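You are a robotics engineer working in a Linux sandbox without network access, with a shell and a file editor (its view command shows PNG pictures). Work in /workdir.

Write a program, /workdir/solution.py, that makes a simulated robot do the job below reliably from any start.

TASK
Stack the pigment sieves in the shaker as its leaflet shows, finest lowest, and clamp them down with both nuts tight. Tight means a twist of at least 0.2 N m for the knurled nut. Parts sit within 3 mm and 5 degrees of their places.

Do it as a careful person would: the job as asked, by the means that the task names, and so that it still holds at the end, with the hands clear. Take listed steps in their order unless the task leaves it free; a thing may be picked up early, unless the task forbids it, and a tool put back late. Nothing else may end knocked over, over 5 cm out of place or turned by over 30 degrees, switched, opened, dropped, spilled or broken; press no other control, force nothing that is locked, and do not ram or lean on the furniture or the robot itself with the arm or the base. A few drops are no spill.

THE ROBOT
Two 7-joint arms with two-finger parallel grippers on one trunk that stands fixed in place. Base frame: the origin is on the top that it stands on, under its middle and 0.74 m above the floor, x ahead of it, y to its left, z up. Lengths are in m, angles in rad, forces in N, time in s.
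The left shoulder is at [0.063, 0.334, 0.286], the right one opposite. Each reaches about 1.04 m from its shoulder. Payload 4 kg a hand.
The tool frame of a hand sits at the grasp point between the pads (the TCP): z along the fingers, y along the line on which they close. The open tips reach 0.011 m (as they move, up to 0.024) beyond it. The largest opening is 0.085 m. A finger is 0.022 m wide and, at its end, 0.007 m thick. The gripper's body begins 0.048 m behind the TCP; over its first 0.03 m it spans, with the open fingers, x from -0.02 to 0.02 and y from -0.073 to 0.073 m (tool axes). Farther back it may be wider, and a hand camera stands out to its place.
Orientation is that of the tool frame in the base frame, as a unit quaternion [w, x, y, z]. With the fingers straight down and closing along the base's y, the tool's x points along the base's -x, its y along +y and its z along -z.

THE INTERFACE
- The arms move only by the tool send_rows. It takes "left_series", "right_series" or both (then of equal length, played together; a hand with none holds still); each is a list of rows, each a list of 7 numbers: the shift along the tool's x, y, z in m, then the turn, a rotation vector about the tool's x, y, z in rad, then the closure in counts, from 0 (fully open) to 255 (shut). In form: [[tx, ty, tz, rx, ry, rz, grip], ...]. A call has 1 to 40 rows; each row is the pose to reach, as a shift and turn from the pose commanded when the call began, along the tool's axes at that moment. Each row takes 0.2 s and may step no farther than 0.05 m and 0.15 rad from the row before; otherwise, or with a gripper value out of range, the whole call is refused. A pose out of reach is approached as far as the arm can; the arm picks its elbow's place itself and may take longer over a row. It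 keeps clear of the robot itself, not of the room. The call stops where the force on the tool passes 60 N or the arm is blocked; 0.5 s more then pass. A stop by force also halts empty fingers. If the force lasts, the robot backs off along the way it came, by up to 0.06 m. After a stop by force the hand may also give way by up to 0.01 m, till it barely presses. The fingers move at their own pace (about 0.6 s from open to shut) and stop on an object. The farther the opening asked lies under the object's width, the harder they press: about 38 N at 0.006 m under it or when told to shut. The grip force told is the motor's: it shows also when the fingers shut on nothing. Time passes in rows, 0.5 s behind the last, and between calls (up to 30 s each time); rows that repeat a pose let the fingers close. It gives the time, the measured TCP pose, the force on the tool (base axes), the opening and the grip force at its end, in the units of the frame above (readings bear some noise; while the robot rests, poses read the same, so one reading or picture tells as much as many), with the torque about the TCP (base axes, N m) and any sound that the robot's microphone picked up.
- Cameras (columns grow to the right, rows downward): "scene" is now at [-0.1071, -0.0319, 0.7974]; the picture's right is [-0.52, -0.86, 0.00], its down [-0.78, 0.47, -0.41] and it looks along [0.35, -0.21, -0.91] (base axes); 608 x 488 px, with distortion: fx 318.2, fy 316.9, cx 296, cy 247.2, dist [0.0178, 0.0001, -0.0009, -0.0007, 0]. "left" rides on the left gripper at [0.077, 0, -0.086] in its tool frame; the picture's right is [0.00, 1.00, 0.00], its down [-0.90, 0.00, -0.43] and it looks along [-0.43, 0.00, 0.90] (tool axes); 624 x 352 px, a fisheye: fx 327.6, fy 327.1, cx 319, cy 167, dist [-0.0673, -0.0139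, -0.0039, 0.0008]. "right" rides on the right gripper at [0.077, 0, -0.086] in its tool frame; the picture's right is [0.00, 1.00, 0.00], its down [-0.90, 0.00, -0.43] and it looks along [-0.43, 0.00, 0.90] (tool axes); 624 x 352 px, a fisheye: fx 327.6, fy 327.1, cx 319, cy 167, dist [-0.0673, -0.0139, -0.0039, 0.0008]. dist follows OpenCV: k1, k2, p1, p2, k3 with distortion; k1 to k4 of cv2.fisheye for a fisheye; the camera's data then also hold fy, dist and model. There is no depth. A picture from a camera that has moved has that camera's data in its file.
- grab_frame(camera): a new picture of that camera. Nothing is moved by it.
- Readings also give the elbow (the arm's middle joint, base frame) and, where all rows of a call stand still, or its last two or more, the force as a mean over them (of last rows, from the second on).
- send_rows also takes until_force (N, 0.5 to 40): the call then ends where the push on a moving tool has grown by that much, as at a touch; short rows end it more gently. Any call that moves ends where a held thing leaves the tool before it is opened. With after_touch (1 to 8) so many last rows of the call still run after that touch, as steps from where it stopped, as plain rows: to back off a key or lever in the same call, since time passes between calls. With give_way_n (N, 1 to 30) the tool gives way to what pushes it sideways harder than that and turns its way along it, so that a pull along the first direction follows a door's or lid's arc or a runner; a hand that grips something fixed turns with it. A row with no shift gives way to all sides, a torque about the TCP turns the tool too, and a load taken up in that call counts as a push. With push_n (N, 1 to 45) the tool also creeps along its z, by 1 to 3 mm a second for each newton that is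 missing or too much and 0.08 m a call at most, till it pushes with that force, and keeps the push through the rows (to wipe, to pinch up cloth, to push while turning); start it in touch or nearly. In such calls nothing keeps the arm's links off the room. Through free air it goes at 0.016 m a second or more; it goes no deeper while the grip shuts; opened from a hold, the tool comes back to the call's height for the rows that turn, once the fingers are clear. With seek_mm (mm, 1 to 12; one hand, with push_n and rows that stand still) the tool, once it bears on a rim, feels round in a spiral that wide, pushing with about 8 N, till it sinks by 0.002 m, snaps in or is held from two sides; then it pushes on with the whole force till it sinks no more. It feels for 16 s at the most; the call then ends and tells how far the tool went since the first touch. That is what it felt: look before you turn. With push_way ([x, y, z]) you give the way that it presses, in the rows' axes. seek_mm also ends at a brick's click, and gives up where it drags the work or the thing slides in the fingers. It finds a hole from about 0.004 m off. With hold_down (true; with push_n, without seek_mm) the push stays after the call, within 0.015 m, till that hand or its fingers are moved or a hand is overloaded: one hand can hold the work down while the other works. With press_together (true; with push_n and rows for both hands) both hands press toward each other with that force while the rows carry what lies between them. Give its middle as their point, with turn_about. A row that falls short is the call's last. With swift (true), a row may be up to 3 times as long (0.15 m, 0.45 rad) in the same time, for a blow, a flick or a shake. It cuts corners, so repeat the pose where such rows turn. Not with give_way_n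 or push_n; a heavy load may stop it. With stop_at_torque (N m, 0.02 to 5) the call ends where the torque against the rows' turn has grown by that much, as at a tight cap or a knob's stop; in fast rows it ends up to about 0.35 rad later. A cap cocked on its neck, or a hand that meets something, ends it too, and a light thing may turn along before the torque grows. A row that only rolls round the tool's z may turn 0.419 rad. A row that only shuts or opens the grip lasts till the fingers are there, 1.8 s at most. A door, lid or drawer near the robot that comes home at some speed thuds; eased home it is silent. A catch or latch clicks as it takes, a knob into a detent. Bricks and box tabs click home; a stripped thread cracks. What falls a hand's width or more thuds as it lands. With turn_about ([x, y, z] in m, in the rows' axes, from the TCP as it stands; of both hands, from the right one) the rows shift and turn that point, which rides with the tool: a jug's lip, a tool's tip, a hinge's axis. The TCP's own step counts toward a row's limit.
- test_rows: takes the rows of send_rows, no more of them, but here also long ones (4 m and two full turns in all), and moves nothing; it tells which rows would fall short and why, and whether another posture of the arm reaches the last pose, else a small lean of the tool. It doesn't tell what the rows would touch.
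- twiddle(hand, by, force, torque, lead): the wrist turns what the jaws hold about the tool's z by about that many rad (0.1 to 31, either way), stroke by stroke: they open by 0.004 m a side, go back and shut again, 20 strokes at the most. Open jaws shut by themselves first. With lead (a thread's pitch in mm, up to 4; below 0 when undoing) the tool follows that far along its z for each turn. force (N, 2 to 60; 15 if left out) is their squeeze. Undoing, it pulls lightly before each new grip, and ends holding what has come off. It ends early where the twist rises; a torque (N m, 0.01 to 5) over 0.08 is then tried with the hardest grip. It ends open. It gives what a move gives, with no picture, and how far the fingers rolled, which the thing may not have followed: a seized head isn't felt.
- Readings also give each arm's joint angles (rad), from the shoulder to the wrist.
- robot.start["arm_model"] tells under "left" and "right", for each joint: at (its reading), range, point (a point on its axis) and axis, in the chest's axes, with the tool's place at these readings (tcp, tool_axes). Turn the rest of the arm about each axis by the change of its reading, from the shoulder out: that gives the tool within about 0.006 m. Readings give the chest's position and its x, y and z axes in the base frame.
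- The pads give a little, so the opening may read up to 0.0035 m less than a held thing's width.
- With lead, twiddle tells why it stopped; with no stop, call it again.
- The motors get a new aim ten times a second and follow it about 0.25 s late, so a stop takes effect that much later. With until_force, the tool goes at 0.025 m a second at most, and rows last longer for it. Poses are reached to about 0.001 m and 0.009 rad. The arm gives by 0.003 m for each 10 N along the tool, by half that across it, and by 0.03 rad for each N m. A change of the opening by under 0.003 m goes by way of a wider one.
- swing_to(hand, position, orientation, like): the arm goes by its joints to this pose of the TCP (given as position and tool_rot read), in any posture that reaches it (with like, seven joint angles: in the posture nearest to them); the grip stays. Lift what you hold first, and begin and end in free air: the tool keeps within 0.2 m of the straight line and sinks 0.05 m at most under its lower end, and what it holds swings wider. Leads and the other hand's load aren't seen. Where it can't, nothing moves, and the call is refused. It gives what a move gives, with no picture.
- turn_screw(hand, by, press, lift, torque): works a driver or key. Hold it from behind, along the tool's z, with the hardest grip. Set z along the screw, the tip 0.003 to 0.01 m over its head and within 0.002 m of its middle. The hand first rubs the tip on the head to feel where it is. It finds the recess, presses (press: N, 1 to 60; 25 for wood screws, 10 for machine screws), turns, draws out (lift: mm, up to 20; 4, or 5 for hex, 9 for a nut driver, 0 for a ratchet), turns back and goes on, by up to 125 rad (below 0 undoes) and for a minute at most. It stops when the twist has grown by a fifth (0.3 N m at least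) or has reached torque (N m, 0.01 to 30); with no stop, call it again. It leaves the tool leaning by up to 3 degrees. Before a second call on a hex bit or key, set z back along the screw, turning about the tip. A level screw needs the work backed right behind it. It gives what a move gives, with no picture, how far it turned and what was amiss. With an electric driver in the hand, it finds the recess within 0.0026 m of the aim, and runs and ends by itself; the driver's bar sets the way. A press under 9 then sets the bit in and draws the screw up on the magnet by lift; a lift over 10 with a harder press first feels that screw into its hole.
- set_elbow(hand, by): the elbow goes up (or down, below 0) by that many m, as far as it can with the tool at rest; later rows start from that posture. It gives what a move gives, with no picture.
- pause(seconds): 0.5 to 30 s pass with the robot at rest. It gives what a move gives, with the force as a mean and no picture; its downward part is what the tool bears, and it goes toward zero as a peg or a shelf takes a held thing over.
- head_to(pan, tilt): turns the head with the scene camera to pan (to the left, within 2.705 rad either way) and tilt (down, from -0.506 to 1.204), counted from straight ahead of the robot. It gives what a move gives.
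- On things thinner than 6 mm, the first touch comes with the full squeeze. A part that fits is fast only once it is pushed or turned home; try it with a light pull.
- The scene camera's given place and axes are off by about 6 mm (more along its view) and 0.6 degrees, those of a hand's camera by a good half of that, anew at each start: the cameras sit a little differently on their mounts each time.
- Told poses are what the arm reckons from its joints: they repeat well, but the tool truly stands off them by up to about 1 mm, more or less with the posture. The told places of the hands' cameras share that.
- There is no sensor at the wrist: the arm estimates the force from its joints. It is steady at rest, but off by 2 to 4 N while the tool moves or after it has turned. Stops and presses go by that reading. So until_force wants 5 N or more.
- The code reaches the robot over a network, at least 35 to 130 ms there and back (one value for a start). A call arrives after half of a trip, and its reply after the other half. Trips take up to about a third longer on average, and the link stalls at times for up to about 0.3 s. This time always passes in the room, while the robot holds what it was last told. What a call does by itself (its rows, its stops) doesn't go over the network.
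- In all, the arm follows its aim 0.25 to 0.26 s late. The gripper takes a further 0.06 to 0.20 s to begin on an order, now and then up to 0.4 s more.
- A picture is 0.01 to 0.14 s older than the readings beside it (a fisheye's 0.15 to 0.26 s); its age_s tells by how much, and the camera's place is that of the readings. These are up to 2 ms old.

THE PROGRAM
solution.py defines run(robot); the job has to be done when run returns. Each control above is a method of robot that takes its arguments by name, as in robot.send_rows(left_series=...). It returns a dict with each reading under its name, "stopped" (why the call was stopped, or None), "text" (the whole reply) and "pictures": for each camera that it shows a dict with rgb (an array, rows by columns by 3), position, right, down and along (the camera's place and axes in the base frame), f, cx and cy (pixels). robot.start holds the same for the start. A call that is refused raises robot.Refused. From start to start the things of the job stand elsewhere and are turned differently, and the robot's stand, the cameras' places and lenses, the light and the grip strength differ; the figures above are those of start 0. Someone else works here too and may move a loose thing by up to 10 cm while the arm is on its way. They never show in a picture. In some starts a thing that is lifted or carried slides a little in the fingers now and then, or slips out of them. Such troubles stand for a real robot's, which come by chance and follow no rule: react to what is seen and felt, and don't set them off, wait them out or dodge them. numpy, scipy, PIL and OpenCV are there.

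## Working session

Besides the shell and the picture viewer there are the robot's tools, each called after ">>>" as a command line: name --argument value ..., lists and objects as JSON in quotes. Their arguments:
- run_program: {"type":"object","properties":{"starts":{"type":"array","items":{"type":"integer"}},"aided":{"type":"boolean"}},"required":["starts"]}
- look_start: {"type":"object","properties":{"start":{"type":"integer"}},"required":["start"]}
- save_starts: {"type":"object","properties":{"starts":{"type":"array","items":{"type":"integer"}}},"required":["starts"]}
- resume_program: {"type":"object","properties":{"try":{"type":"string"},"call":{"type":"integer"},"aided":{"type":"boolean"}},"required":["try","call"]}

Start 0 reads:
time_s: 0.0
left_position: [0.456, -0.0587, 0.3634]
left_tool_rot: [0.0, 0.0, 1.0, 0.0]
left_contact_force: [0.0, 0.0, 0.0]
left_torque: [0.0, 0.0, 0.0]
left_opening: 0.085
left_gripper_force: 0.0
left_joint angles: [0.62, 0.648, -0.391, 0.801, 0.236, 1.726, 2.241]
left_elbow: [0.2679, 0.1891, 0.6229]
right_position: [0.4303, -0.6174, 0.2628]
right_tool_rot: [0.0, 0.0, 1.0, 0.0]
right_contact_force: [0.0, 0.0, 0.0]
right_torque: [0.0, 0.0, 0.0]
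right_opening: 0.085
right_gripper_force: 0.0
right_joint angles: [-0.496, 0.417, 0.25, 1.48, -0.105, 1.257, -2.384]
right_elbow: [0.2089, -0.417, 0.6699]
chest position: [0.0001, 0.0002, 0.2856]
chest axes: [[1.0, 0.0, 0.0], [0.0, 1.0, 0.0], [0.0, 0.0, 1.0]]
head pan, tilt: [-0.543, 1.152]
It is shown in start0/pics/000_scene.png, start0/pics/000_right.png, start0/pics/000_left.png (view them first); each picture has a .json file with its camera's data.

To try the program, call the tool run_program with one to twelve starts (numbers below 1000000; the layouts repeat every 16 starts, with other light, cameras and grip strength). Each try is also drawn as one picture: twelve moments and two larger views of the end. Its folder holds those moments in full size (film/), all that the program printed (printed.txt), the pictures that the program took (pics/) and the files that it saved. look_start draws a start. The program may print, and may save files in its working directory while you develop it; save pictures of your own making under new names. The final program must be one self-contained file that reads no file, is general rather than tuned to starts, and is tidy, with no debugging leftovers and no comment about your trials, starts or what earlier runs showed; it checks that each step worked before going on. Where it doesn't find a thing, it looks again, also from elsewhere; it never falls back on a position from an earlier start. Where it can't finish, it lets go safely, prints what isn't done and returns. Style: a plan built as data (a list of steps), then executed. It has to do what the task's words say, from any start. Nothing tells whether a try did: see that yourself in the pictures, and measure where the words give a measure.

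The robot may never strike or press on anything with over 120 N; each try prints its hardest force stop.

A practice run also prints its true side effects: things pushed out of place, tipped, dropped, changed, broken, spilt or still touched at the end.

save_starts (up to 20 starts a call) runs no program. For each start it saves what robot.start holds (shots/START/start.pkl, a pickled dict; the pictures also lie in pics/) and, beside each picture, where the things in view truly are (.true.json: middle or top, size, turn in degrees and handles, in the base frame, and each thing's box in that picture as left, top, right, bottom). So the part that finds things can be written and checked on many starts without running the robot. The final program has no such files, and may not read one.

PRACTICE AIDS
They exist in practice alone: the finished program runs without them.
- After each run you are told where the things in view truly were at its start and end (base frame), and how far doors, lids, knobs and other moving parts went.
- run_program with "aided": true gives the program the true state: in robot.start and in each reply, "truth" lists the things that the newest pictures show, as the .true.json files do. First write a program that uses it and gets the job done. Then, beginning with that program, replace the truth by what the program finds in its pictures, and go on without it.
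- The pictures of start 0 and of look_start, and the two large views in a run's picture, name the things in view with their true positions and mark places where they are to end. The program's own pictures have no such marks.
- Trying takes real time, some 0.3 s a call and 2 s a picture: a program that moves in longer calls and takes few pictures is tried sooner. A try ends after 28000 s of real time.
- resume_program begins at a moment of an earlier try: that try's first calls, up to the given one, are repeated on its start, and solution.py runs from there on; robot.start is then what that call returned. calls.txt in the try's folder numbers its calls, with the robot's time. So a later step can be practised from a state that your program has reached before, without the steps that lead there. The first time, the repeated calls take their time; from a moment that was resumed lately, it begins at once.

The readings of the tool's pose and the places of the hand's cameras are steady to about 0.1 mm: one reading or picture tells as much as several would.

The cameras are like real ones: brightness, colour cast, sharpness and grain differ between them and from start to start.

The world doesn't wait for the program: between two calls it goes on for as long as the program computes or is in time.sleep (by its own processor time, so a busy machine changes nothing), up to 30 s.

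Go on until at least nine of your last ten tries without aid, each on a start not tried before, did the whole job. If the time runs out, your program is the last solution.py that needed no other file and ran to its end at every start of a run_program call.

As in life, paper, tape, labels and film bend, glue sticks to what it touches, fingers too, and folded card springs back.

```bash
cd /workdir; ls -laR . | head -50; cat start0/pics/*.json; nproc; free -g; python3 -c "import cv2, scipy, numpy; print(cv2.__version__, scipy.__version__, numpy.__version__)"
```

```text
.:
total 16
drwxr-xr-x  4 agent agent 4096 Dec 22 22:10 .
drwxr-xr-x 22 root  root  4096 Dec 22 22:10 ..
drwxr-xr-x  2 agent agent 4096 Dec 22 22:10 pics
drwxr-xr-x  3 agent agent 4096 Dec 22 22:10 start0

./pics:
total 8
drwxr-xr-x 2 agent agent 4096 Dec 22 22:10 .
drwxr-xr-x 4 agent agent 4096 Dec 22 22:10 ..

./start0:
total 12
drwxr-xr-x 3 agent agent 4096 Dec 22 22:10 .
drwxr-xr-x 4 agent agent 4096 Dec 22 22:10 ..
drwxr-xr-x 2 agent agent 4096 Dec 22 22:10 pics

./start0/pics:
total 1028
drwxr-xr-x 2 agent agent   4096 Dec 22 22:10 .
drwxr-xr-x 3 agent agent   4096 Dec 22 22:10 ..
-rw-r--r-- 1 agent agent    273 Jan  1  1970 000_left.json
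-rw-r--r-- 1 agent agent 283361 Jan  1  1970 000_left.png
-rw-r--r-- 1 agent agent    275 Jan  1  1970 000_right.json
-rw-r--r-- 1 agent agent 313894 Jan  1  1970 000_right.png
-rw-r--r-- 1 agent agent    279 Jan  1  1970 000_scene.json
-rw-r--r-- 1 agent agent 428252 Jan  1  1970 000_scene.png
{"position": [0.3789, -0.0585, 0.4491], "right": [-0.001, 1.0, -0.0002], "down": [0.9025, 0.001, 0.4307], "along": [0.4307, 0.0003, -0.9025], "f": 327.6, "cx": 319.0, "cy": 167.0, "fy": 327.1, "dist": [-0.0673, -0.0139, -0.0039, 0.0008], "model": "fisheye", "age_s": 0.218}{"position": [0.3539, -0.6179, 0.3494], "right": [-0.0007, 1.0, -0.0008], "down": [0.9026, 0.001, 0.4307], "along": [0.4307, -0.0004, -0.9026], "f": 327.6, "cx": 319.0, "cy": 167.0, "fy": 327.1, "dist": [-0.0673, -0.0139, -0.0039, 0.0008], "model": "fisheye", "age_s": 0.228}{"position": [-0.1071, -0.0319, 0.7974], "right": [-0.5168, -0.8561, 0.0], "down": [-0.7818, 0.472, -0.4075], "along": [0.3488, -0.2106, -0.9132], "f": 318.2, "cx": 296.0, "cy": 247.2, "fy": 316.9, "dist": [0.0178, 0.0001, -0.0009, -0.0007, 0], "model": "radial", "age_s": 0.047}2
               total        used        free      shared  buff/cache   available
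Mem:               3           0           3           0           0           3
Swap:              0           0           0
4.12.0 1.16.1 2.3.5
```

View /workdir/start0/pics/000_scene.png

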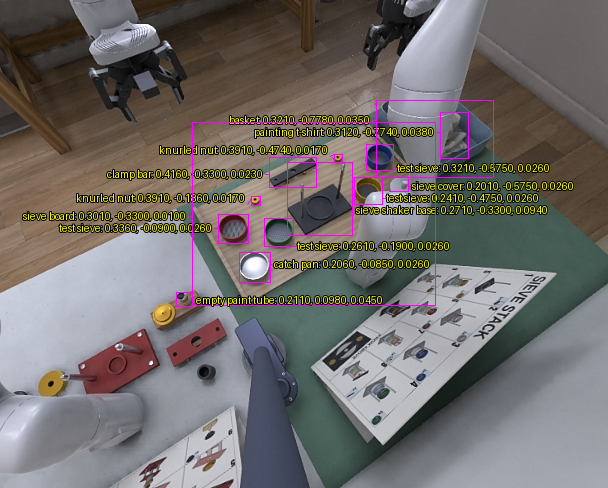

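View /workdir/start0/pics/000_right.png

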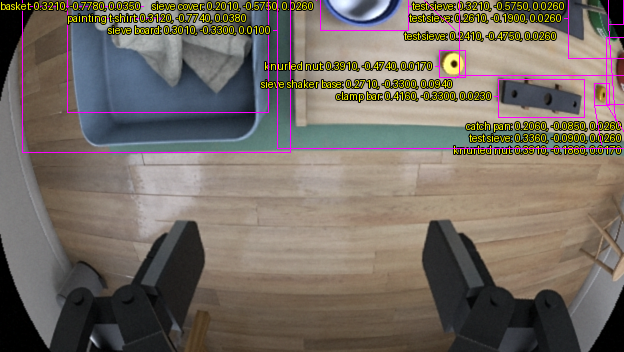

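View /workdir/start0/pics/000_left.png

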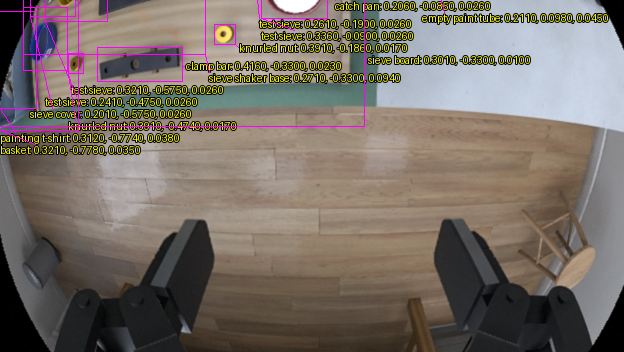

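>>> save_starts --starts '[0,1,2,3,4,5,6,7,8,9,10,11,12,13,14,15,16,17,18,19]'

```text
shots/0: start.pkl, pics/000_scene.true.json, pics/000_right.true.json, pics/000_left.true.json
shots/1: start.pkl, pics/000_scene.true.json, pics/000_right.true.json, pics/000_left.true.json
shots/2: start.pkl, pics/000_scene.true.json, pics/000_right.true.json, pics/000_left.true.json
shots/3: start.pkl, pics/000_scene.true.json, pics/000_right.true.json, pics/000_left.true.json
shots/4: start.pkl, pics/000_scene.true.json, pics/000_right.true.json, pics/000_left.true.json
shots/5: start.pkl, pics/000_scene.true.json, pics/000_right.true.json, pics/000_left.true.json
shots/6: start.pkl, pics/000_scene.true.json, pics/000_right.true.json, pics/000_left.true.json
shots/7: start.pkl, pics/000_scene.true.json, pics/000_right.true.json, pics/000_left.true.json
shots/8: start.pkl, pics/000_scene.true.json, pics/000_right.true.json, pics/000_left.true.json
shots/9: start.pkl, pics/000_scene.true.json, pics/000_right.true.json, pics/000_left.true.json
shots/10: start.pkl, pics/000_scene.true.json, pics/000_right.true.json, pics/000_left.true.json
shots/11: start.pkl, pics/000_scene.true.json, pics/000_right.true.json, pics/000_left.true.json
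shots/12: start.pkl, pics/000_scene.true.json, pics/000_right.true.json, pics/000_left.true.json
shots/13: start.pkl, pics/000_scene.true.json, pics/000_right.true.json, pics/000_left.true.json
shots/14: start.pkl, pics/000_scene.true.json, pics/000_right.true.json, pics/000_left.true.json
shots/15: start.pkl, pics/000_scene.true.json, pics/000_right.true.json, pics/000_left.true.json
shots/16: start.pkl, pics/000_scene.true.json, pics/000_right.true.json, pics/000_left.true.json
shots/17: start.pkl, pics/000_scene.true.json, pics/000_right.true.json, pics/000_left.true.json
shots/18: start.pkl, pics/000_scene.true.json, pics/000_right.true.json, pics/000_left.true.json
shots/19: start.pkl, pics/000_scene.true.json, pics/000_right.true.json, pics/000_left.true.json
```

```bash
cd /workdir; ls -R shots/0; cat shots/0/pics/000_scene.true.json; python3 -c "
import pickle
s=pickle.load(open('shots/0/start.pkl','rb'))
for k,v in s.items():
    if k=='pictures':
        for c,p in v.items(): print(c,{a:(b if a!='rgb' else b.shape) for a,b in p.items()})
    else: print(k,':',v)
"
```

```text
shots/0:
pics
start.pkl

shots/0/pics:
000_left.json
000_left.png
000_left.true.json
000_right.json
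000_right.png
000_right.true.json
000_scene.json
000_scene.png
000_scene.true.json
{"time_s": 0.0, "things": [{"name": "catch pan", "centre": [0.206, -0.085, 0.026], "size": [0.076, 0.076, 0.034], "yaw": 90.0, "tilt": 0, "foot_top_z": [0.009, 0.043], "box": [239, 252, 270, 282]}, {"name": "test sieve", "centre": [0.321, -0.575, 0.026], "size": [0.076, 0.076, 0.034], "yaw": 112.0, "tilt": 0, "foot_top_z": [0.009, 0.043], "box": [366, 144, 393, 170]}, {"name": "test sieve", "centre": [0.261, -0.19, 0.026], "size": [0.076, 0.076, 0.034], "yaw": 77.0, "tilt": 0, "foot_top_z": [0.009, 0.043], "box": [264, 218, 293, 246]}, {"name": "test sieve", "centre": [0.241, -0.475, 0.026], "size": [0.076, 0.076, 0.034], "yaw": 103.0, "tilt": 0, "foot_top_z": [0.009, 0.043], "box": [354, 177, 382, 204]}, {"name": "test sieve", "centre": [0.336, -0.09, 0.026], "size": [0.076, 0.076, 0.034], "yaw": 68.0, "tilt": 0, "foot_top_z": [0.009, 0.043], "box": [218, 214, 248, 243]}, {"name": "sieve cover", "centre": [0.201, -0.575, 0.026], "size": [0.076, 0.076, 0.034], "yaw": 90.0, "tilt": 0, "foot_top_z": [0.009, 0.043], "box": [389, 177, 408, 191]}, {"name": "clamp bar", "centre": [0.416, -0.33, 0.023], "size": [0.15, 0.028, 0.008], "yaw": 90.0, "tilt": 0, "foot_top_z": [0.019, 0.027], "box": [269, 157, 316, 187]}, {"name": "knurled nut", "centre": [0.391, -0.474, 0.017], "size": [0.026, 0.026, 0.015], "yaw": -90.0, "tilt": 0, "foot_top_z": [0.009, 0.024], "box": [334, 154, 342, 162]}, {"name": "knurled nut", "centre": [0.391, -0.186, 0.017], "size": [0.026, 0.026, 0.015], "yaw": -90.0, "tilt": 0, "foot_top_z": [0.009, 0.024], "box": [251, 196, 260, 205]}, {"name": "painting t-shirt", "centre": [0.312, -0.774, 0.038], "corners": [[0.426, -0.724, 0.015], [0.37, -0.678, 0.04], [0.214, -0.844, 0.008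], [0.258, -0.873, 0.011]], "top_z": 0.121, "own_corners": [[0.32, -0.854, 0.006], [0.309, -0.782, 0.005], [0.41, -0.725, 0.005], [0.236, -0.829, 0.005]], "lies_open": 0.2, "neck": [0.336, -0.686, 0.012], "box": [440, 112, 468, 158]}, {"name": "basket", "centre": [0.321, -0.778, 0.035], "size": [0.28, 0.22, 0.07], "yaw": 0.0, "tilt": 0, "foot_top_z": [0.0, 0.07], "box": [376, 100, 493, 177]}, {"name": "sieve shaker base", "centre": [0.271, -0.33, 0.094], "size": [0.16, 0.1, 0.169], "yaw": 90.0, "tilt": 0, "foot_top_z": [0.009, 0.179], "box": [287, 162, 352, 235]}, {"name": "sieve board", "centre": [0.301, -0.33, 0.01], "size": [0.62, 0.33, 0.019], "yaw": 90.0, "tilt": 0, "foot_top_z": [0.0, 0.019], "box": [192, 122, 435, 305]}, {"name": "empty paint tube", "centre": [0.211, 0.098, 0.045], "size": [0.02, 0.02, 0.082], "yaw": 90.0, "tilt": 0, "foot_top_z": [0.004, 0.086], "box": [176, 292, 192, 306]}]}stopped : None
text : time_s: 0.0
left_position: [0.456, -0.0587, 0.3634]
left_tool_rot: [0.0, 0.0, 1.0, 0.0]
left_contact_force: [0.0, 0.0, 0.0]
left_torque: [0.0, 0.0, 0.0]
left_opening: 0.085
left_gripper_force: 0.0
left_joint angles: [0.62, 0.648, -0.391, 0.801, 0.236, 1.726, 2.241]
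left_elbow: [0.2679, 0.1891, 0.6229]
right_position: [0.4303, -0.6174, 0.2628]
right_tool_rot: [0.0, 0.0, 1.0, 0.0]
right_contact_force: [0.0, 0.0, 0.0]
right_torque: [0.0, 0.0, 0.0]
right_opening: 0.085
right_gripper_force: 0.0
right_joint angles: [-0.496, 0.417, 0.25, 1.48, -0.105, 1.257, -2.384]
right_elbow: [0.2089, -0.417, 0.6699]
chest position: [0.0001, 0.0002, 0.2856]
chest axes: [[1.0, 0.0, 0.0], [0.0, 1.0, 0.0], [0.0, 0.0, 1.0]]
head pan, tilt: [-0.543, 1.152]
time_s : 0.0
left_position : [0.456, -0.0587, 0.3634]
left_tool_rot : [0.0, 0.0, 1.0, 0.0]
left_contact_force : [0.0, 0.0, 0.0]
left_torque : [0.0, 0.0, 0.0]
left_opening : 0.085
left_gripper_force : 0.0
left_joint angles : [0.62, 0.648, -0.391, 0.801, 0.236, 1.726, 2.241]
left_elbow : [0.2679, 0.1891, 0.6229]
right_position : [0.4303, -0.6174, 0.2628]
right_tool_rot : [0.0, 0.0, 1.0, 0.0]
right_contact_force : [0.0, 0.0, 0.0]
right_torque : [0.0, 0.0, 0.0]
right_opening : 0.085
right_gripper_force : 0.0
right_joint angles : [-0.496, 0.417, 0.25, 1.48, -0.105, 1.257, -2.384]
right_elbow : [0.2089, -0.417, 0.6699]
chest position : [0.0001, 0.0002, 0.2856]
chest axes : [[1.0, 0.0, 0.0], [0.0, 1.0, 0.0], [0.0, 0.0, 1.0]]
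head pan, tilt : [-0.543, 1.152]
scene {'position': array([-0.1071, -0.0319,  0.7974]), 'right': array([-0.5168, -0.8561,  0.    ]), 'down': array([-0.7818,  0.472 , -0.4075]), 'along': array([ 0.3488, -0.2106, -0.9132]), 'f': 318.2, 'cx': 296.0, 'cy': 247.2, 'fy': 316.9, 'dist': array([ 0.0178,  0.0001, -0.0009, -0.0007,  0.    ]), 'model': 'radial', 'age_s': 0.047, 'rgb': (488, 608, 3)}
right {'position': array([ 0.3539, -0.6179,  0.3494]), 'right': array([-7.e-04,  1.e+00, -8.e-04]), 'down': array([0.9026, 0.001 , 0.4307]), 'along': array([ 4.307e-01, -4.000e-04, -9.026e-01]), 'f': 327.6, 'cx': 319.0, 'cy': 167.0, 'fy': 327.1, 'dist': array([-0.0673, -0.0139, -0.0039,  0.0008]), 'model': 'fisheye', 'age_s': 0.228, 'rgb': (352, 624, 3)}
left {'position': array([ 0.3789, -0.0585,  0.4491]), 'right': array([-1.e-03,  1.e+00, -2.e-04]), 'down': array([0.9025, 0.001 , 0.4307]), 'along': array([ 4.307e-01,  3.000e-04, -9.025e-01]), 'f': 327.6, 'cx': 319.0, 'cy': 167.0, 'fy': 327.1, 'dist': array([-0.0673, -0.0139, -0.0039,  0.0008]), 'model': 'fisheye', 'age_s': 0.218, 'rgb': (352, 624, 3)}
arm_model : {'left': {'at': [0.61959, 0.64717, -0.39113, 0.8018, 0.2351, 1.72578, 2.24118], 'range': [[-3.05433, 3.05433], [-2.19911, 2.19911], [-3.05433, 3.05433], [0.03491, 2.53073], [-3.05433, 3.05433], [-2.04204, 2.04204], [-3.05433, 3.05433]], 'point': [[0.06, 0.33, -0.1283], [0.0631, 0.3344, 0.0], [0.1701, 0.2659, 0.1679], [0.2684, 0.1886, 0.3372], [0.3913, 0.0235, 0.3708], [0.4562, -0.0586, 0.3871], [0.4561, -0.0586, 0.2197]], 'axis': [[0.0, 0.0, -1.0], [0.5806, 0.8142, 0.0], [0.4909, -0.3501, 0.7978], [0.7844, 0.5761, -0.2298], [0.6138, -0.7742, 0.1543], [0.7836, 0.6213, 0.0003], [0.0002, 0.0003, -1.0]], 'slides': [False, False, False, False, False, False, False], 'tcp': [0.4561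, -0.0586, 0.0776], 'tool_axes': [[-1.0, 0.0001, -0.0002], [0.0001, 1.0, 0.0003], [0.0002, 0.0003, -1.0]]}, 'right': {'at': [-0.4962, 0.41731, 0.25011, 1.48074, -0.10542, 1.25646, -2.38342], 'range': [[-3.05433, 3.05433], [-2.19911, 2.19911], [-3.05433, 3.05433], [0.03491, 2.53073], [-3.05433, 3.05433], [-2.04204, 2.04204], [-3.05433, 3.05433]], 'point': [[0.06, -0.33, -0.1283], [0.0574, -0.3347, 0.0], [0.1294, -0.3809, 0.1924], [0.2086, -0.4168, 0.3841], [0.3567, -0.5483, 0.319], [0.43, -0.6175, 0.2863], [0.4301, -0.6174, 0.1189]], 'axis': [[0.0, 0.0, 1.0], [0.476, 0.8794, 0.0], [-0.3564, 0.1929, -0.9142], [0.6602, 0.7444, -0.1003], [-0.6905, 0.6541, 0.3089], [0.6877, 0.726, -0.0002], [-0.0001, 0.0003, 1.0]], 'slides': [False, False, False, False, False, False, False], 'tcp': [0.4301, -0.6175, -0.0232], 'tool_axes': [[-1.0, 0.0, -0.0001], [0.0, 1.0, -0.0003], [0.0001, -0.0003, -1.0]]}}
```

```bash
cd /workdir; mkdir -p v; python3 -c "
import pickle, numpy as np, cv2
for g in range(4):
    ims=[pickle.load(open(f'shots/{i}/start.pkl','rb'))['pictures']['scene']['rgb'] for i in range(g*4,g*4+4)]
    print([i.shape for i in ims])
    m=np.vstack([np.hstack(ims[:2]),np.hstack(ims[2:])])
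    cv2.imwrite(f'v/m{g}.png',m[...,::-1])
"
```

```text
[(488, 608, 3), (488, 608, 3), (488, 608, 3), (488, 608, 3)]
[(488, 608, 3), (488, 608, 3), (488, 608, 3), (488, 608, 3)]
[(488, 608, 3), (488, 608, 3), (488, 608, 3), (488, 608, 3)]
[(488, 608, 3), (488, 608, 3), (488, 608, 3), (488, 608, 3)]
```

View /workdir/v/m0.png

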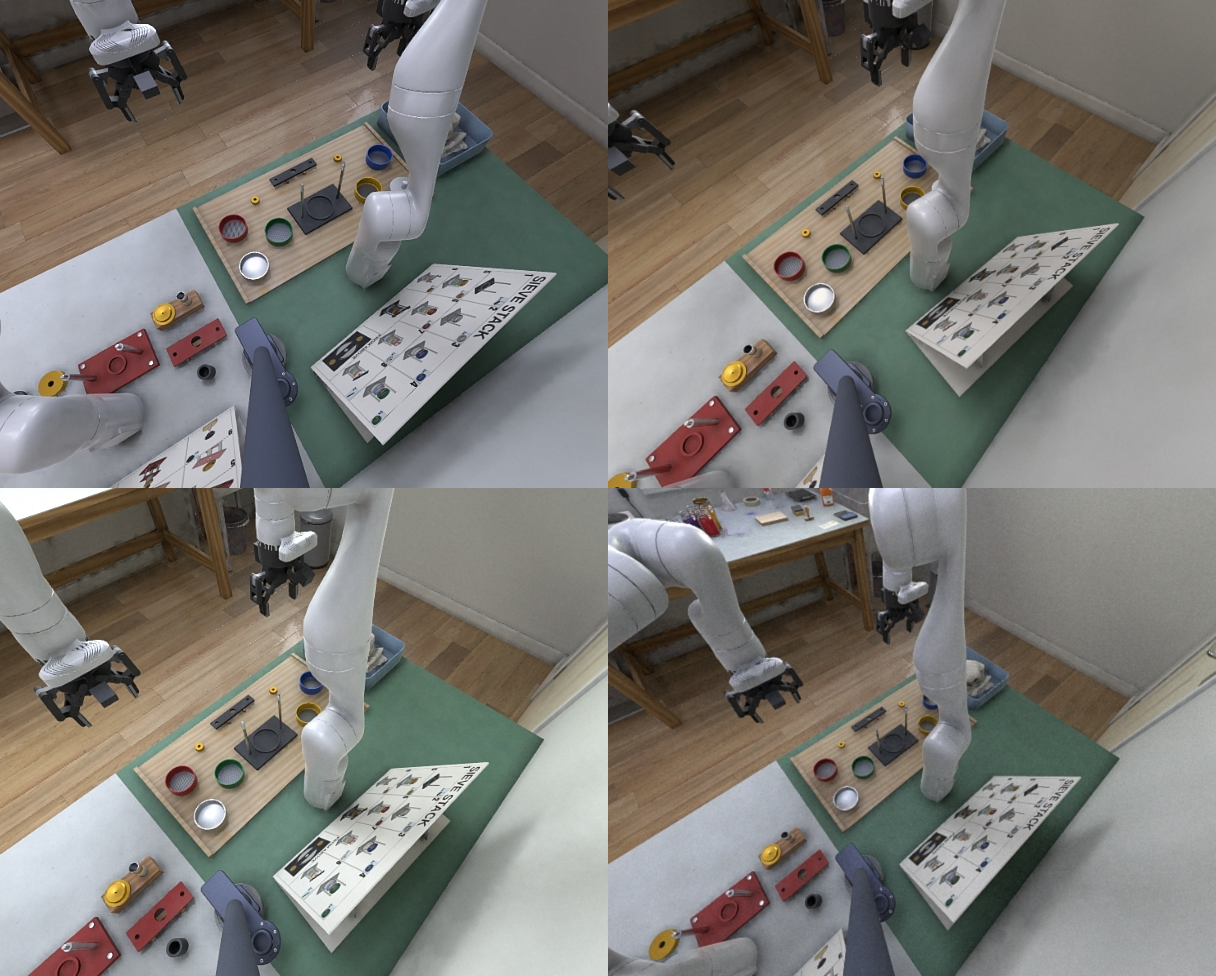

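View /workdir/v/m1.png

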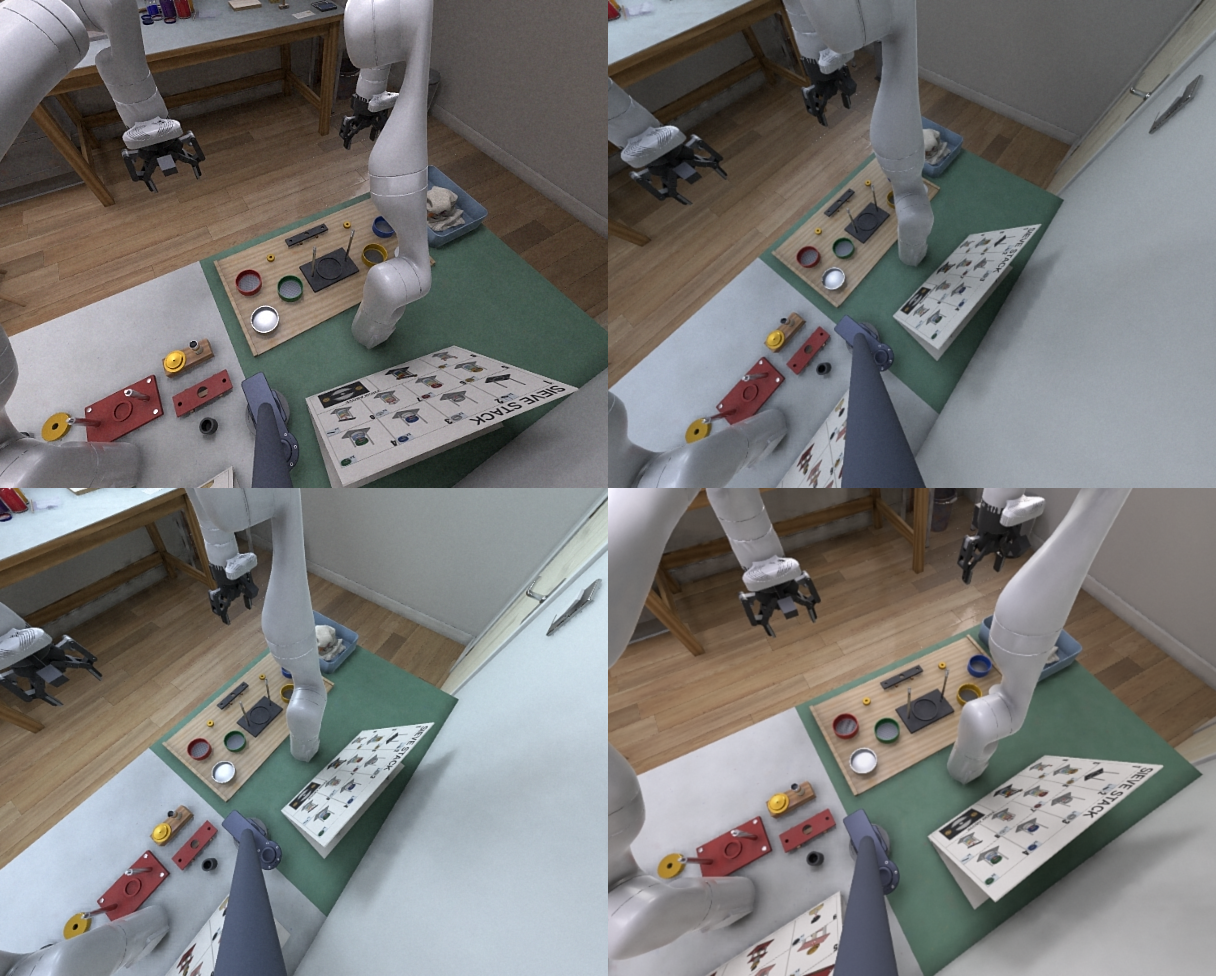

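View /workdir/v/m2.png

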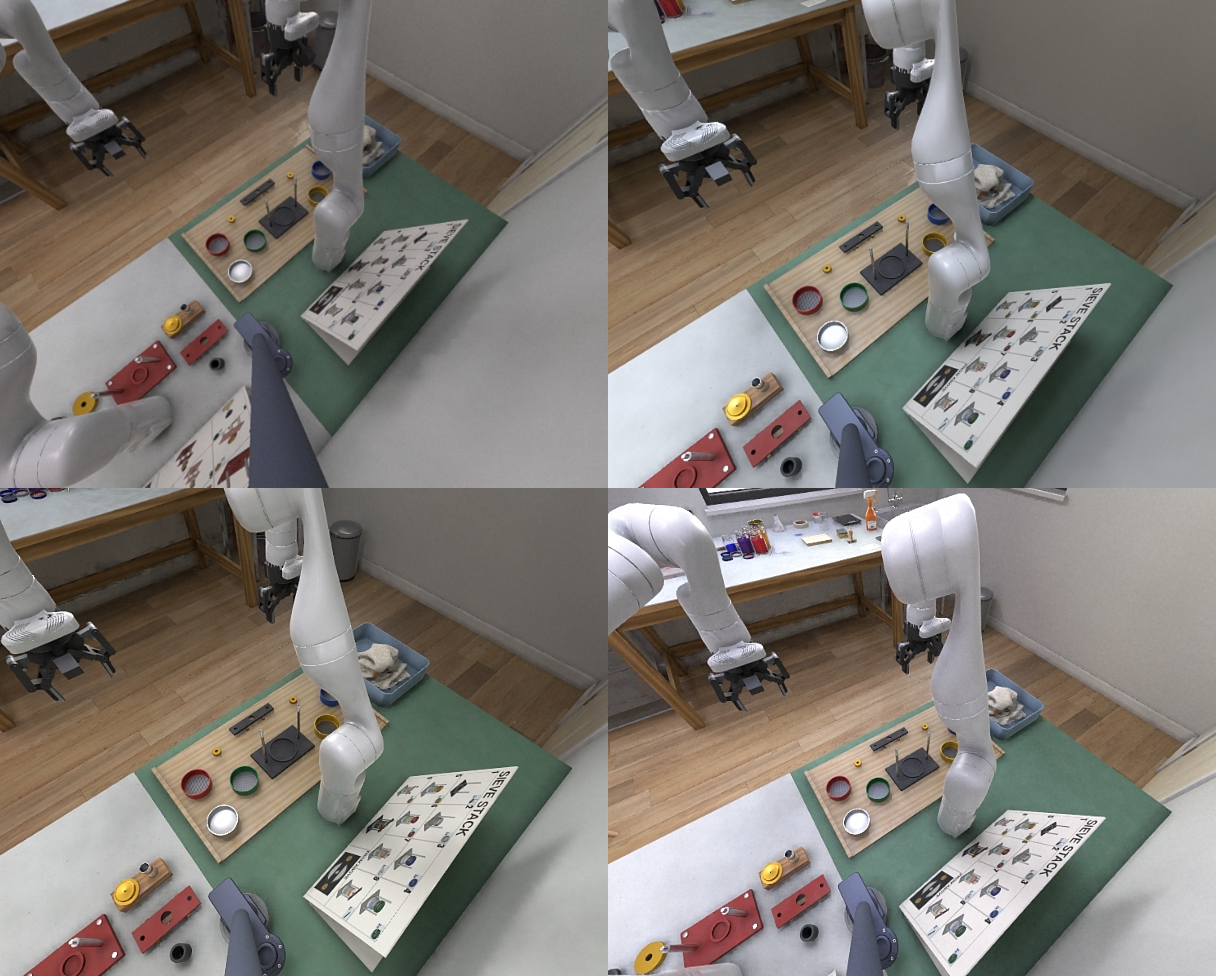

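View /workdir/v/m3.png

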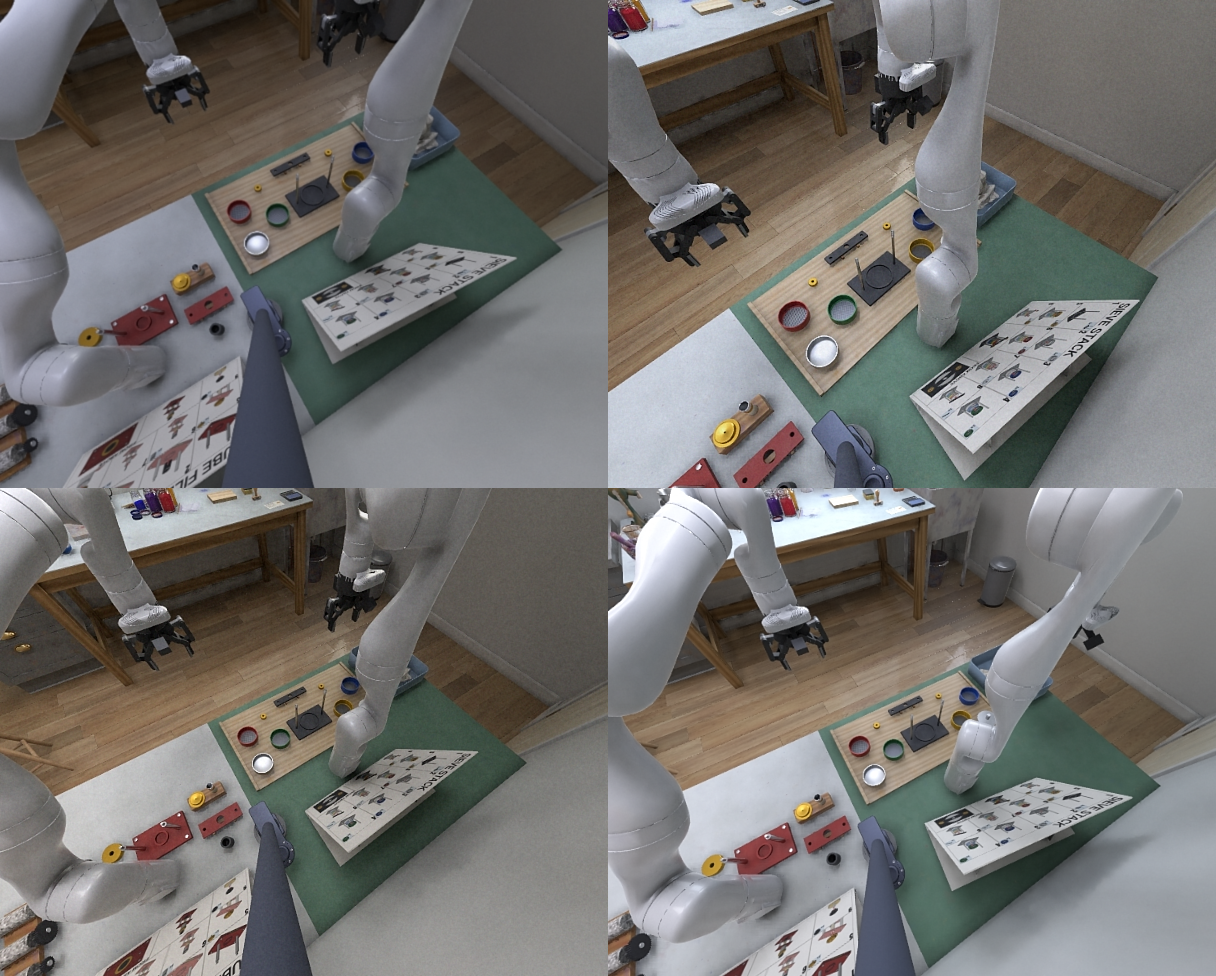

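```bash
cd /workdir; python3 -c "
import json,pickle
for i in range(20):
    th={}
    for c in ['scene','left','right']:
        for t in json.load(open(f'shots/{i}/pics/000_{c}.true.json'))['things']:
            th[(t['name'],tuple(t['centre']))]=t
    s=pickle.load(open(f'shots/{i}/start.pkl','rb'))
    print(i,'L',s['left_position'],'R',s['right_position'],s['head pan, tilt'],s['chest position'])
    print('   ',' | '.join(f\"{k[0].split()[-1]} {k[1][0]:.3f},{k[1][1]:.3f} {t.get('yaw',0):.0f}\" for k,t in sorted(th.items())))
"
```

```text
0 L [0.456, -0.0587, 0.3634] R [0.4303, -0.6174, 0.2628] [-0.543, 1.152] [0.0001, 0.0002, 0.2856]
    basket 0.321,-0.778 0 | pan 0.206,-0.085 90 | bar 0.416,-0.330 90 | tube 0.211,0.098 90 | nut 0.391,-0.474 -90 | nut 0.391,-0.186 -90 | t-shirt 0.312,-0.774 0 | board 0.301,-0.330 90 | cover 0.201,-0.575 90 | base 0.271,-0.330 90 | sieve 0.241,-0.475 103 | sieve 0.261,-0.190 77 | sieve 0.321,-0.575 112 | sieve 0.336,-0.090 68
1 L [0.4598, -0.0045, 0.3635] R [0.3511, -0.5195, 0.3598] [-0.819, 1.089] [-0.0, 0.0002, 0.2858]
    basket 0.321,-0.778 0 | nozzle 0.211,0.158 90 | pan 0.206,-0.085 90 | bar 0.416,-0.330 90 | tube 0.211,0.098 90 | nut 0.391,-0.474 -90 | nut 0.391,-0.186 -90 | t-shirt 0.312,-0.774 0 | board 0.301,-0.330 90 | cover 0.201,-0.575 90 | base 0.271,-0.330 90 | sieve 0.241,-0.475 103 | sieve 0.261,-0.190 77 | sieve 0.321,-0.575 112 | sieve 0.336,-0.090 68
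2 L [0.3692, -0.0706, 0.3409] R [0.3747, -0.5025, 0.329] [-0.796, 1.016] [0.0001, -0.0002, 0.2858]
    basket 0.321,-0.778 0 | nozzle 0.211,0.158 90 | pan 0.206,-0.085 90 | bar 0.416,-0.330 90 | tube 0.211,0.098 90 | nut 0.391,-0.474 -90 | nut 0.391,-0.186 -90 | t-shirt 0.312,-0.774 0 | board 0.301,-0.330 90 | cover 0.201,-0.575 90 | base 0.271,-0.330 90 | sieve 0.241,-0.475 103 | sieve 0.261,-0.190 77 | sieve 0.321,-0.575 112 | sieve 0.336,-0.090 68
3 L [0.3691, -0.0728, 0.3408] R [0.423, -0.4902, 0.3166] [-0.717, 0.99] [-0.0001, -0.0, 0.2858]
    basket 0.321,-0.778 0 | nozzle 0.211,0.158 90 | pan 0.206,-0.085 90 | bar 0.416,-0.330 90 | tube 0.211,0.098 90 | nut 0.391,-0.474 -90 | nut 0.391,-0.186 -90 | t-shirt 0.312,-0.774 0 | board 0.301,-0.330 90 | cover 0.201,-0.575 90 | base 0.271,-0.330 90 | sieve 0.241,-0.475 103 | sieve 0.261,-0.190 77 | sieve 0.321,-0.575 112 | sieve 0.336,-0.090 68
4 L [0.4587, -0.0189, 0.3632] R [0.5014, -0.5549, 0.2552] [-0.473, 0.981] [-0.0001, 0.0001, 0.2858]
    basket 0.321,-0.778 0 | nozzle 0.211,0.158 90 | pan 0.206,-0.085 90 | bar 0.416,-0.330 90 | tube 0.211,0.098 90 | nut 0.391,-0.474 -90 | nut 0.391,-0.186 -90 | t-shirt 0.312,-0.774 0 | board 0.301,-0.330 90 | cover 0.201,-0.575 90 | base 0.271,-0.330 90 | sieve 0.241,-0.475 103 | sieve 0.261,-0.190 77 | sieve 0.321,-0.575 112 | sieve 0.336,-0.090 68
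5 L [0.4575, -0.0481, 0.3638] R [0.3986, -0.4187, 0.3624] [-0.92, 1.145] [-0.0, -0.0001, 0.2857]
    pan 0.206,-0.085 90 | bar 0.416,-0.330 90 | tube 0.211,0.098 90 | nut 0.391,-0.474 -90 | nut 0.391,-0.186 -90 | board 0.301,-0.330 90 | cover 0.201,-0.575 90 | base 0.271,-0.330 90 | sieve 0.241,-0.475 103 | sieve 0.261,-0.190 77 | sieve 0.321,-0.575 112 | sieve 0.336,-0.090 68
6 L [0.4596, -0.0027, 0.3633] R [0.4182, -0.4474, 0.3173] [-0.894, 1.115] [-0.0001, -0.0001, 0.2858]
    nozzle 0.211,0.158 90 | pan 0.206,-0.085 90 | bar 0.416,-0.330 90 | tube 0.211,0.098 90 | nut 0.391,-0.474 -90 | nut 0.391,-0.186 -90 | t-shirt 0.312,-0.774 0 | board 0.301,-0.330 90 | cover 0.201,-0.575 90 | base 0.271,-0.330 90 | sieve 0.241,-0.475 103 | sieve 0.261,-0.190 77 | sieve 0.321,-0.575 112 | sieve 0.336,-0.090 68
7 L [0.4542, -0.076, 0.3304] R [0.3734, -0.5315, 0.3421] [-0.522, 1.114] [0.0, 0.0, 0.2859]
    basket 0.321,-0.778 0 | nozzle 0.211,0.158 90 | pan 0.206,-0.085 90 | bar 0.416,-0.330 90 | tube 0.211,0.098 90 | nut 0.391,-0.474 -90 | nut 0.391,-0.186 -90 | t-shirt 0.312,-0.774 0 | board 0.301,-0.330 90 | cover 0.201,-0.575 90 | base 0.271,-0.330 90 | sieve 0.241,-0.475 103 | sieve 0.261,-0.190 77 | sieve 0.321,-0.575 112 | sieve 0.336,-0.090 68
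8 L [0.5419, -0.0399, 0.2899] R [0.4246, -0.501, 0.3458] [-0.764, 1.14] [0.0, 0.0, 0.2858]
    basket 0.321,-0.778 0 | pan 0.206,-0.085 90 | bar 0.416,-0.330 90 | tube 0.211,0.098 90 | nut 0.391,-0.474 -90 | nut 0.391,-0.186 -90 | t-shirt 0.312,-0.774 0 | board 0.301,-0.330 90 | cover 0.201,-0.575 90 | base 0.271,-0.330 90 | sieve 0.241,-0.475 103 | sieve 0.261,-0.190 77 | sieve 0.321,-0.575 112 | sieve 0.336,-0.090 68
9 L [0.4531, -0.0775, 0.3636] R [0.474, -0.5739, 0.2968] [-0.712, 0.97] [0.0, 0.0002, 0.2859]
    basket 0.321,-0.778 0 | pan 0.206,-0.085 90 | bar 0.416,-0.330 90 | tube 0.211,0.098 90 | nut 0.391,-0.474 -90 | nut 0.391,-0.186 -90 | t-shirt 0.312,-0.774 0 | board 0.301,-0.330 90 | cover 0.201,-0.575 90 | base 0.271,-0.330 90 | sieve 0.241,-0.475 103 | sieve 0.261,-0.190 77 | sieve 0.321,-0.575 112 | sieve 0.336,-0.090 68
10 L [0.4592, -0.0275, 0.3638] R [0.497, -0.5351, 0.254] [-0.728, 0.995] [0.0001, -0.0001, 0.2857]
    basket 0.321,-0.778 0 | nozzle 0.211,0.158 90 | pan 0.206,-0.085 90 | bar 0.416,-0.330 90 | tube 0.211,0.098 90 | nut 0.391,-0.474 -90 | nut 0.391,-0.186 -90 | t-shirt 0.312,-0.774 0 | board 0.301,-0.330 90 | cover 0.201,-0.575 90 | base 0.271,-0.330 90 | sieve 0.241,-0.475 103 | sieve 0.261,-0.190 77 | sieve 0.321,-0.575 112 | sieve 0.336,-0.090 68
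11 L [0.4589, -0.0263, 0.3639] R [0.4291, -0.457, 0.2918] [-0.6, 0.911] [-0.0, -0.0001, 0.2858]
    basket 0.321,-0.778 0 | nozzle 0.211,0.158 90 | pan 0.206,-0.085 90 | bar 0.416,-0.330 90 | tube 0.211,0.098 90 | nut 0.391,-0.474 -90 | nut 0.391,-0.186 -90 | t-shirt 0.312,-0.774 0 | board 0.301,-0.330 90 | cover 0.201,-0.575 90 | base 0.271,-0.330 90 | sieve 0.241,-0.475 103 | sieve 0.261,-0.190 77 | sieve 0.321,-0.575 112 | sieve 0.336,-0.090 68
12 L [0.5361, -0.0891, 0.2613] R [0.4029, -0.4802, 0.3521] [-0.548, 1.201] [-0.0, -0.0001, 0.2857]
    pan 0.206,-0.085 90 | bar 0.416,-0.330 90 | tube 0.211,0.098 90 | nut 0.391,-0.474 -90 | nut 0.391,-0.186 -90 | t-shirt 0.312,-0.774 0 | board 0.301,-0.330 90 | cover 0.201,-0.575 90 | base 0.271,-0.330 90 | sieve 0.241,-0.475 103 | sieve 0.261,-0.190 77 | sieve 0.321,-0.575 112 | sieve 0.336,-0.090 68
13 L [0.3715, -0.0582, 0.345] R [0.3822, -0.5235, 0.3477] [-0.785, 0.958] [0.0001, -0.0002, 0.2859]
    basket 0.321,-0.778 0 | nozzle 0.211,0.158 90 | pan 0.206,-0.085 90 | bar 0.416,-0.330 90 | tube 0.211,0.098 90 | nut 0.391,-0.474 -90 | nut 0.391,-0.186 -90 | t-shirt 0.312,-0.774 0 | board 0.301,-0.330 90 | cover 0.201,-0.575 90 | base 0.271,-0.330 90 | sieve 0.241,-0.475 103 | sieve 0.261,-0.190 77 | sieve 0.321,-0.575 112 | sieve 0.336,-0.090 68
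14 L [0.4602, -0.0046, 0.3633] R [0.3664, -0.5093, 0.3287] [-0.567, 1.084] [0.0001, 0.0001, 0.2857]
    basket 0.321,-0.778 0 | nozzle 0.211,0.158 90 | pan 0.206,-0.085 90 | bar 0.416,-0.330 90 | tube 0.211,0.098 90 | nut 0.391,-0.474 -90 | nut 0.391,-0.186 -90 | t-shirt 0.312,-0.774 0 | board 0.301,-0.330 90 | cover 0.201,-0.575 90 | base 0.271,-0.330 90 | sieve 0.241,-0.475 103 | sieve 0.261,-0.190 77 | sieve 0.321,-0.575 112 | sieve 0.336,-0.090 68
15 L [0.457, -0.0516, 0.3638] R [0.1719, -0.6606, 0.3161] [-0.522, 1.056] [0.0001, -0.0, 0.2858]
    basket 0.321,-0.778 0 | pan 0.206,-0.085 90 | bar 0.416,-0.330 90 | tube 0.211,0.098 90 | nut 0.391,-0.474 -90 | nut 0.391,-0.186 -90 | t-shirt 0.312,-0.774 0 | cover 0.201,-0.575 90 | sieve 0.241,-0.475 103 | sieve 0.261,-0.190 77 | sieve 0.321,-0.575 112 | sieve 0.336,-0.090 68
16 L [0.5422, -0.0369, 0.2946] R [0.4654, -0.5905, 0.2709] [-0.639, 1.091] [0.0, 0.0, 0.286]
    basket 0.321,-0.778 0 | pan 0.206,-0.085 90 | bar 0.416,-0.330 90 | tube 0.211,0.098 90 | nut 0.391,-0.474 -90 | nut 0.391,-0.186 -90 | t-shirt 0.312,-0.774 0 | board 0.301,-0.330 90 | cover 0.201,-0.575 90 | base 0.271,-0.330 90 | sieve 0.241,-0.475 103 | sieve 0.261,-0.190 77 | sieve 0.321,-0.575 112 | sieve 0.336,-0.090 68
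17 L [0.5436, -0.0001, 0.296] R [0.5015, -0.5384, 0.2785] [-0.586, 1.018] [0.0001, 0.0001, 0.286]
    basket 0.321,-0.778 0 | nozzle 0.211,0.158 90 | pan 0.206,-0.085 90 | bar 0.416,-0.330 90 | tube 0.211,0.098 90 | nut 0.391,-0.474 -90 | nut 0.391,-0.186 -90 | t-shirt 0.312,-0.774 0 | board 0.301,-0.330 90 | cover 0.201,-0.575 90 | base 0.271,-0.330 90 | sieve 0.241,-0.475 103 | sieve 0.261,-0.190 77 | sieve 0.321,-0.575 112 | sieve 0.336,-0.090 68
18 L [0.4594, -0.0052, 0.3634] R [0.4208, -0.4649, 0.3478] [-0.707, 1.121] [-0.0001, 0.0, 0.2857]
    nozzle 0.211,0.158 90 | pan 0.206,-0.085 90 | bar 0.416,-0.330 90 | tube 0.211,0.098 90 | nut 0.391,-0.474 -90 | nut 0.391,-0.186 -90 | board 0.301,-0.330 90 | cover 0.201,-0.575 90 | base 0.271,-0.330 90 | sieve 0.241,-0.475 103 | sieve 0.261,-0.190 77 | sieve 0.321,-0.575 112 | sieve 0.336,-0.090 68
19 L [0.4587, -0.0283, 0.3633] R [0.4613, -0.5571, 0.2921] [-0.792, 0.955] [0.0, -0.0, 0.286]
    basket 0.321,-0.778 0 | nozzle 0.211,0.158 90 | pan 0.206,-0.085 90 | bar 0.416,-0.330 90 | tube 0.211,0.098 90 | nut 0.391,-0.474 -90 | nut 0.391,-0.186 -90 | t-shirt 0.312,-0.774 0 | board 0.301,-0.330 90 | cover 0.201,-0.575 90 | base 0.271,-0.330 90 | sieve 0.241,-0.475 103 | sieve 0.261,-0.190 77 | sieve 0.321,-0.575 112 | sieve 0.336,-0.090 68
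```

```bash
cd /workdir; python3 -c "
import pickle, numpy as np, cv2
im=pickle.load(open('shots/10/start.pkl','rb'))['pictures']['scene']['rgb']
src=np.float32([[518,278],[384,470],[304,408],[407,289]])
dst=np.float32([[0,0],[1200,0],[1200,850],[0,850]])
H=cv2.getPerspectiveTransform(src,dst)
cv2.imwrite('v/leaf.png',cv2.warpPerspective(im,H,(1200,850),flags=cv2.INTER_CUBIC)[...,::-1])
for i in range(20):
    s=pickle.load(open(f'shots/{i}/start.pkl','rb'))
    p=s['pictures']
    r=p['right']
    print(i,p['scene']['position'],p['scene']['f'],'R',r['f'],r['cx'],r['cy'],np.round(r['position']-s['right_position'],4),r['along'],s['right_tool_rot'],s['right_joint angles'])
"
```

```text
0 [-0.1071 -0.0319  0.7974] 318.2 R 327.6 319.0 167.0 [-0.0764 -0.0005  0.0866] [ 4.307e-01 -4.000e-04 -9.026e-01] [0.0, 0.0, 1.0, 0.0] [-0.496, 0.417, 0.25, 1.48, -0.105, 1.257, -2.384]
1 [-0.1146 -0.0487  0.8014] 315.2 R 327.6 319.0 167.0 [-0.0771  0.0004  0.0866] [ 4.303e-01  9.000e-04 -9.027e-01] [0.0, 0.0, 1.0, 0.0] [-0.208, 0.079, 0.412, 1.613, -0.031, 1.457, -2.52]
2 [-0.1097 -0.0512  0.8065] 322.8 R 327.6 319.0 167.0 [-0.0759 -0.0008  0.0872] [ 4.313e-01  7.000e-04 -9.023e-01] [-0.001, 0.0, 1.0, 0.0] [-0.016, 0.124, 0.562, 1.67, -0.066, 1.367, -2.552]
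3 [-0.1046 -0.0483  0.8085] 253.9 R 327.6 319.0 167.0 [-0.0766 -0.0007  0.0865] [ 4.322e-01  1.000e-04 -9.018e-01] [0.0, -0.001, 1.0, -0.001] [0.222, 0.26, 0.833, 1.602, -0.194, 1.365, -2.506]
4 [-0.094  -0.0337  0.8091] 293.8 R 327.6 319.0 167.0 [-0.0776  0.0002  0.0867] [ 0.4303 -0.0019 -0.9027] [0.0, 0.001, 1.0, 0.0] [-0.094, 0.524, 0.621, 1.408, -0.305, 1.307, -2.41]
5 [-0.1222 -0.0496  0.7979] 235.1 R 327.6 319.0 167.0 [-0.0778  0.0001  0.0865] [ 0.4302  0.     -0.9028] [0.001, 0.002, 1.0, 0.001] [0.831, 0.157, 1.29, 1.616, -0.154, 1.482, -2.677]
6 [-0.1196 -0.0503  0.7997] 234.5 R 327.6 319.0 167.0 [-0.0771  0.0006  0.0865] [ 0.4321 -0.0014 -0.9018] [0.0, 0.0, 1.0, 0.0] [0.393, 0.209, 0.885, 1.66, -0.166, 1.351, -2.625]
7 [-0.1039 -0.0322  0.7998] 284.8 R 327.6 319.0 167.0 [-0.0769  0.0012  0.0869] [ 4.298e-01 -2.000e-04 -9.030e-01] [0.0, 0.001, 1.0, 0.0] [-0.152, 0.15, 0.501, 1.597, -0.072, 1.414, -2.484]
8 [-0.1147 -0.0434  0.7982] 251.1 R 327.6 319.0 167.0 [-0.0763 -0.0004  0.0868] [ 0.431  -0.002  -0.9024] [0.0, 0.0, 1.0, -0.001] [0.07, 0.239, 0.67, 1.503, -0.148, 1.45, -2.539]
9 [-0.1034 -0.0489  0.8099] 314.2 R 327.6 319.0 167.0 [-0.0778  0.0006  0.0867] [ 4.299e-01 -8.000e-04 -9.029e-01] [0.0, 0.001, 1.0, 0.0] [-0.15, 0.457, 0.616, 1.368, -0.262, 1.398, -2.381]
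10 [-0.1054 -0.0487  0.8081] 322.9 R 327.6 319.0 167.0 [-0.0772 -0.0011  0.0868] [ 4.300e-01 -1.000e-04 -9.028e-01] [0.0, 0.0, 1.0, 0.0] [-0.009, 0.506, 0.693, 1.459, -0.328, 1.293, -2.412]
11 [-0.0952 -0.0443  0.8145] 268.7 R 327.6 319.0 167.0 [-0.0765  0.0004  0.0866] [ 0.4304  0.     -0.9026] [0.0, 0.0, 1.0, 0.001] [0.468, 0.318, 1.075, 1.686, -0.288, 1.312, -2.48]
12 [-0.1105 -0.0303  0.7946] 264.4 R 327.6 319.0 167.0 [-0.0781  0.0002  0.0864] [ 0.4342  0.0023 -0.9008] [0.002, -0.001, 1.0, 0.001] [0.19, 0.162, 0.733, 1.571, -0.113, 1.447, -2.588]
13 [-0.1066 -0.0534  0.8107] 321.2 R 327.6 319.0 167.0 [-0.0776  0.0001  0.0865] [ 0.4314 -0.0019 -0.9022] [0.0, 0.0, 1.0, 0.0] [-0.038, 0.161, 0.607, 1.576, -0.093, 1.433, -2.487]
14 [-0.1035 -0.036   0.8019] 228.5 R 327.6 319.0 167.0 [-0.076  -0.0004  0.0866] [ 0.4316 -0.0025 -0.9021] [0.0, 0.001, 1.0, 0.0] [-0.049, 0.113, 0.55, 1.682, -0.059, 1.363, -2.534]
15 [-0.1002 -0.0344  0.8038] 243.3 R 327.6 319.0 167.0 [-0.077  -0.0003  0.0867] [ 0.4295 -0.0043 -0.903 ] [-0.001, 0.002, 1.0, -0.001] [-0.881, 0.101, 0.408, 1.73, -0.04, 1.318, -1.847]
16 [-0.1067 -0.0396  0.8014] 299.0 R 327.6 319.0 167.0 [-0.076   0.0006  0.0869] [ 4.303e-01  7.000e-04 -9.027e-01] [0.0, 0.0, 1.0, 0.0] [-0.297, 0.456, 0.435, 1.417, -0.194, 1.311, -2.4]
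17 [-0.1003 -0.0396  0.8064] 242.4 R 327.6 319.0 167.0 [-0.0769 -0.0013  0.0868] [ 0.4296 -0.001  -0.903 ] [0.0, 0.0, 1.0, 0.0] [-0.009, 0.504, 0.714, 1.386, -0.328, 1.372, -2.416]
18 [-0.1112 -0.0417  0.7993] 302.5 R 327.6 319.0 167.0 [-0.0772 -0.0009  0.0867] [ 0.43   -0.0013 -0.9028] [0.0, 0.0, 1.0, -0.001] [0.367, 0.222, 0.923, 1.555, -0.176, 1.454, -2.574]
19 [-0.1067 -0.054   0.8111] 313.2 R 327.6 319.0 167.0 [-0.0761  0.0003  0.0868] [ 0.4315 -0.0016 -0.9021] [0.001, 0.0, 1.0, 0.0] [-0.129, 0.407, 0.586, 1.45, -0.225, 1.353, -2.417]
```

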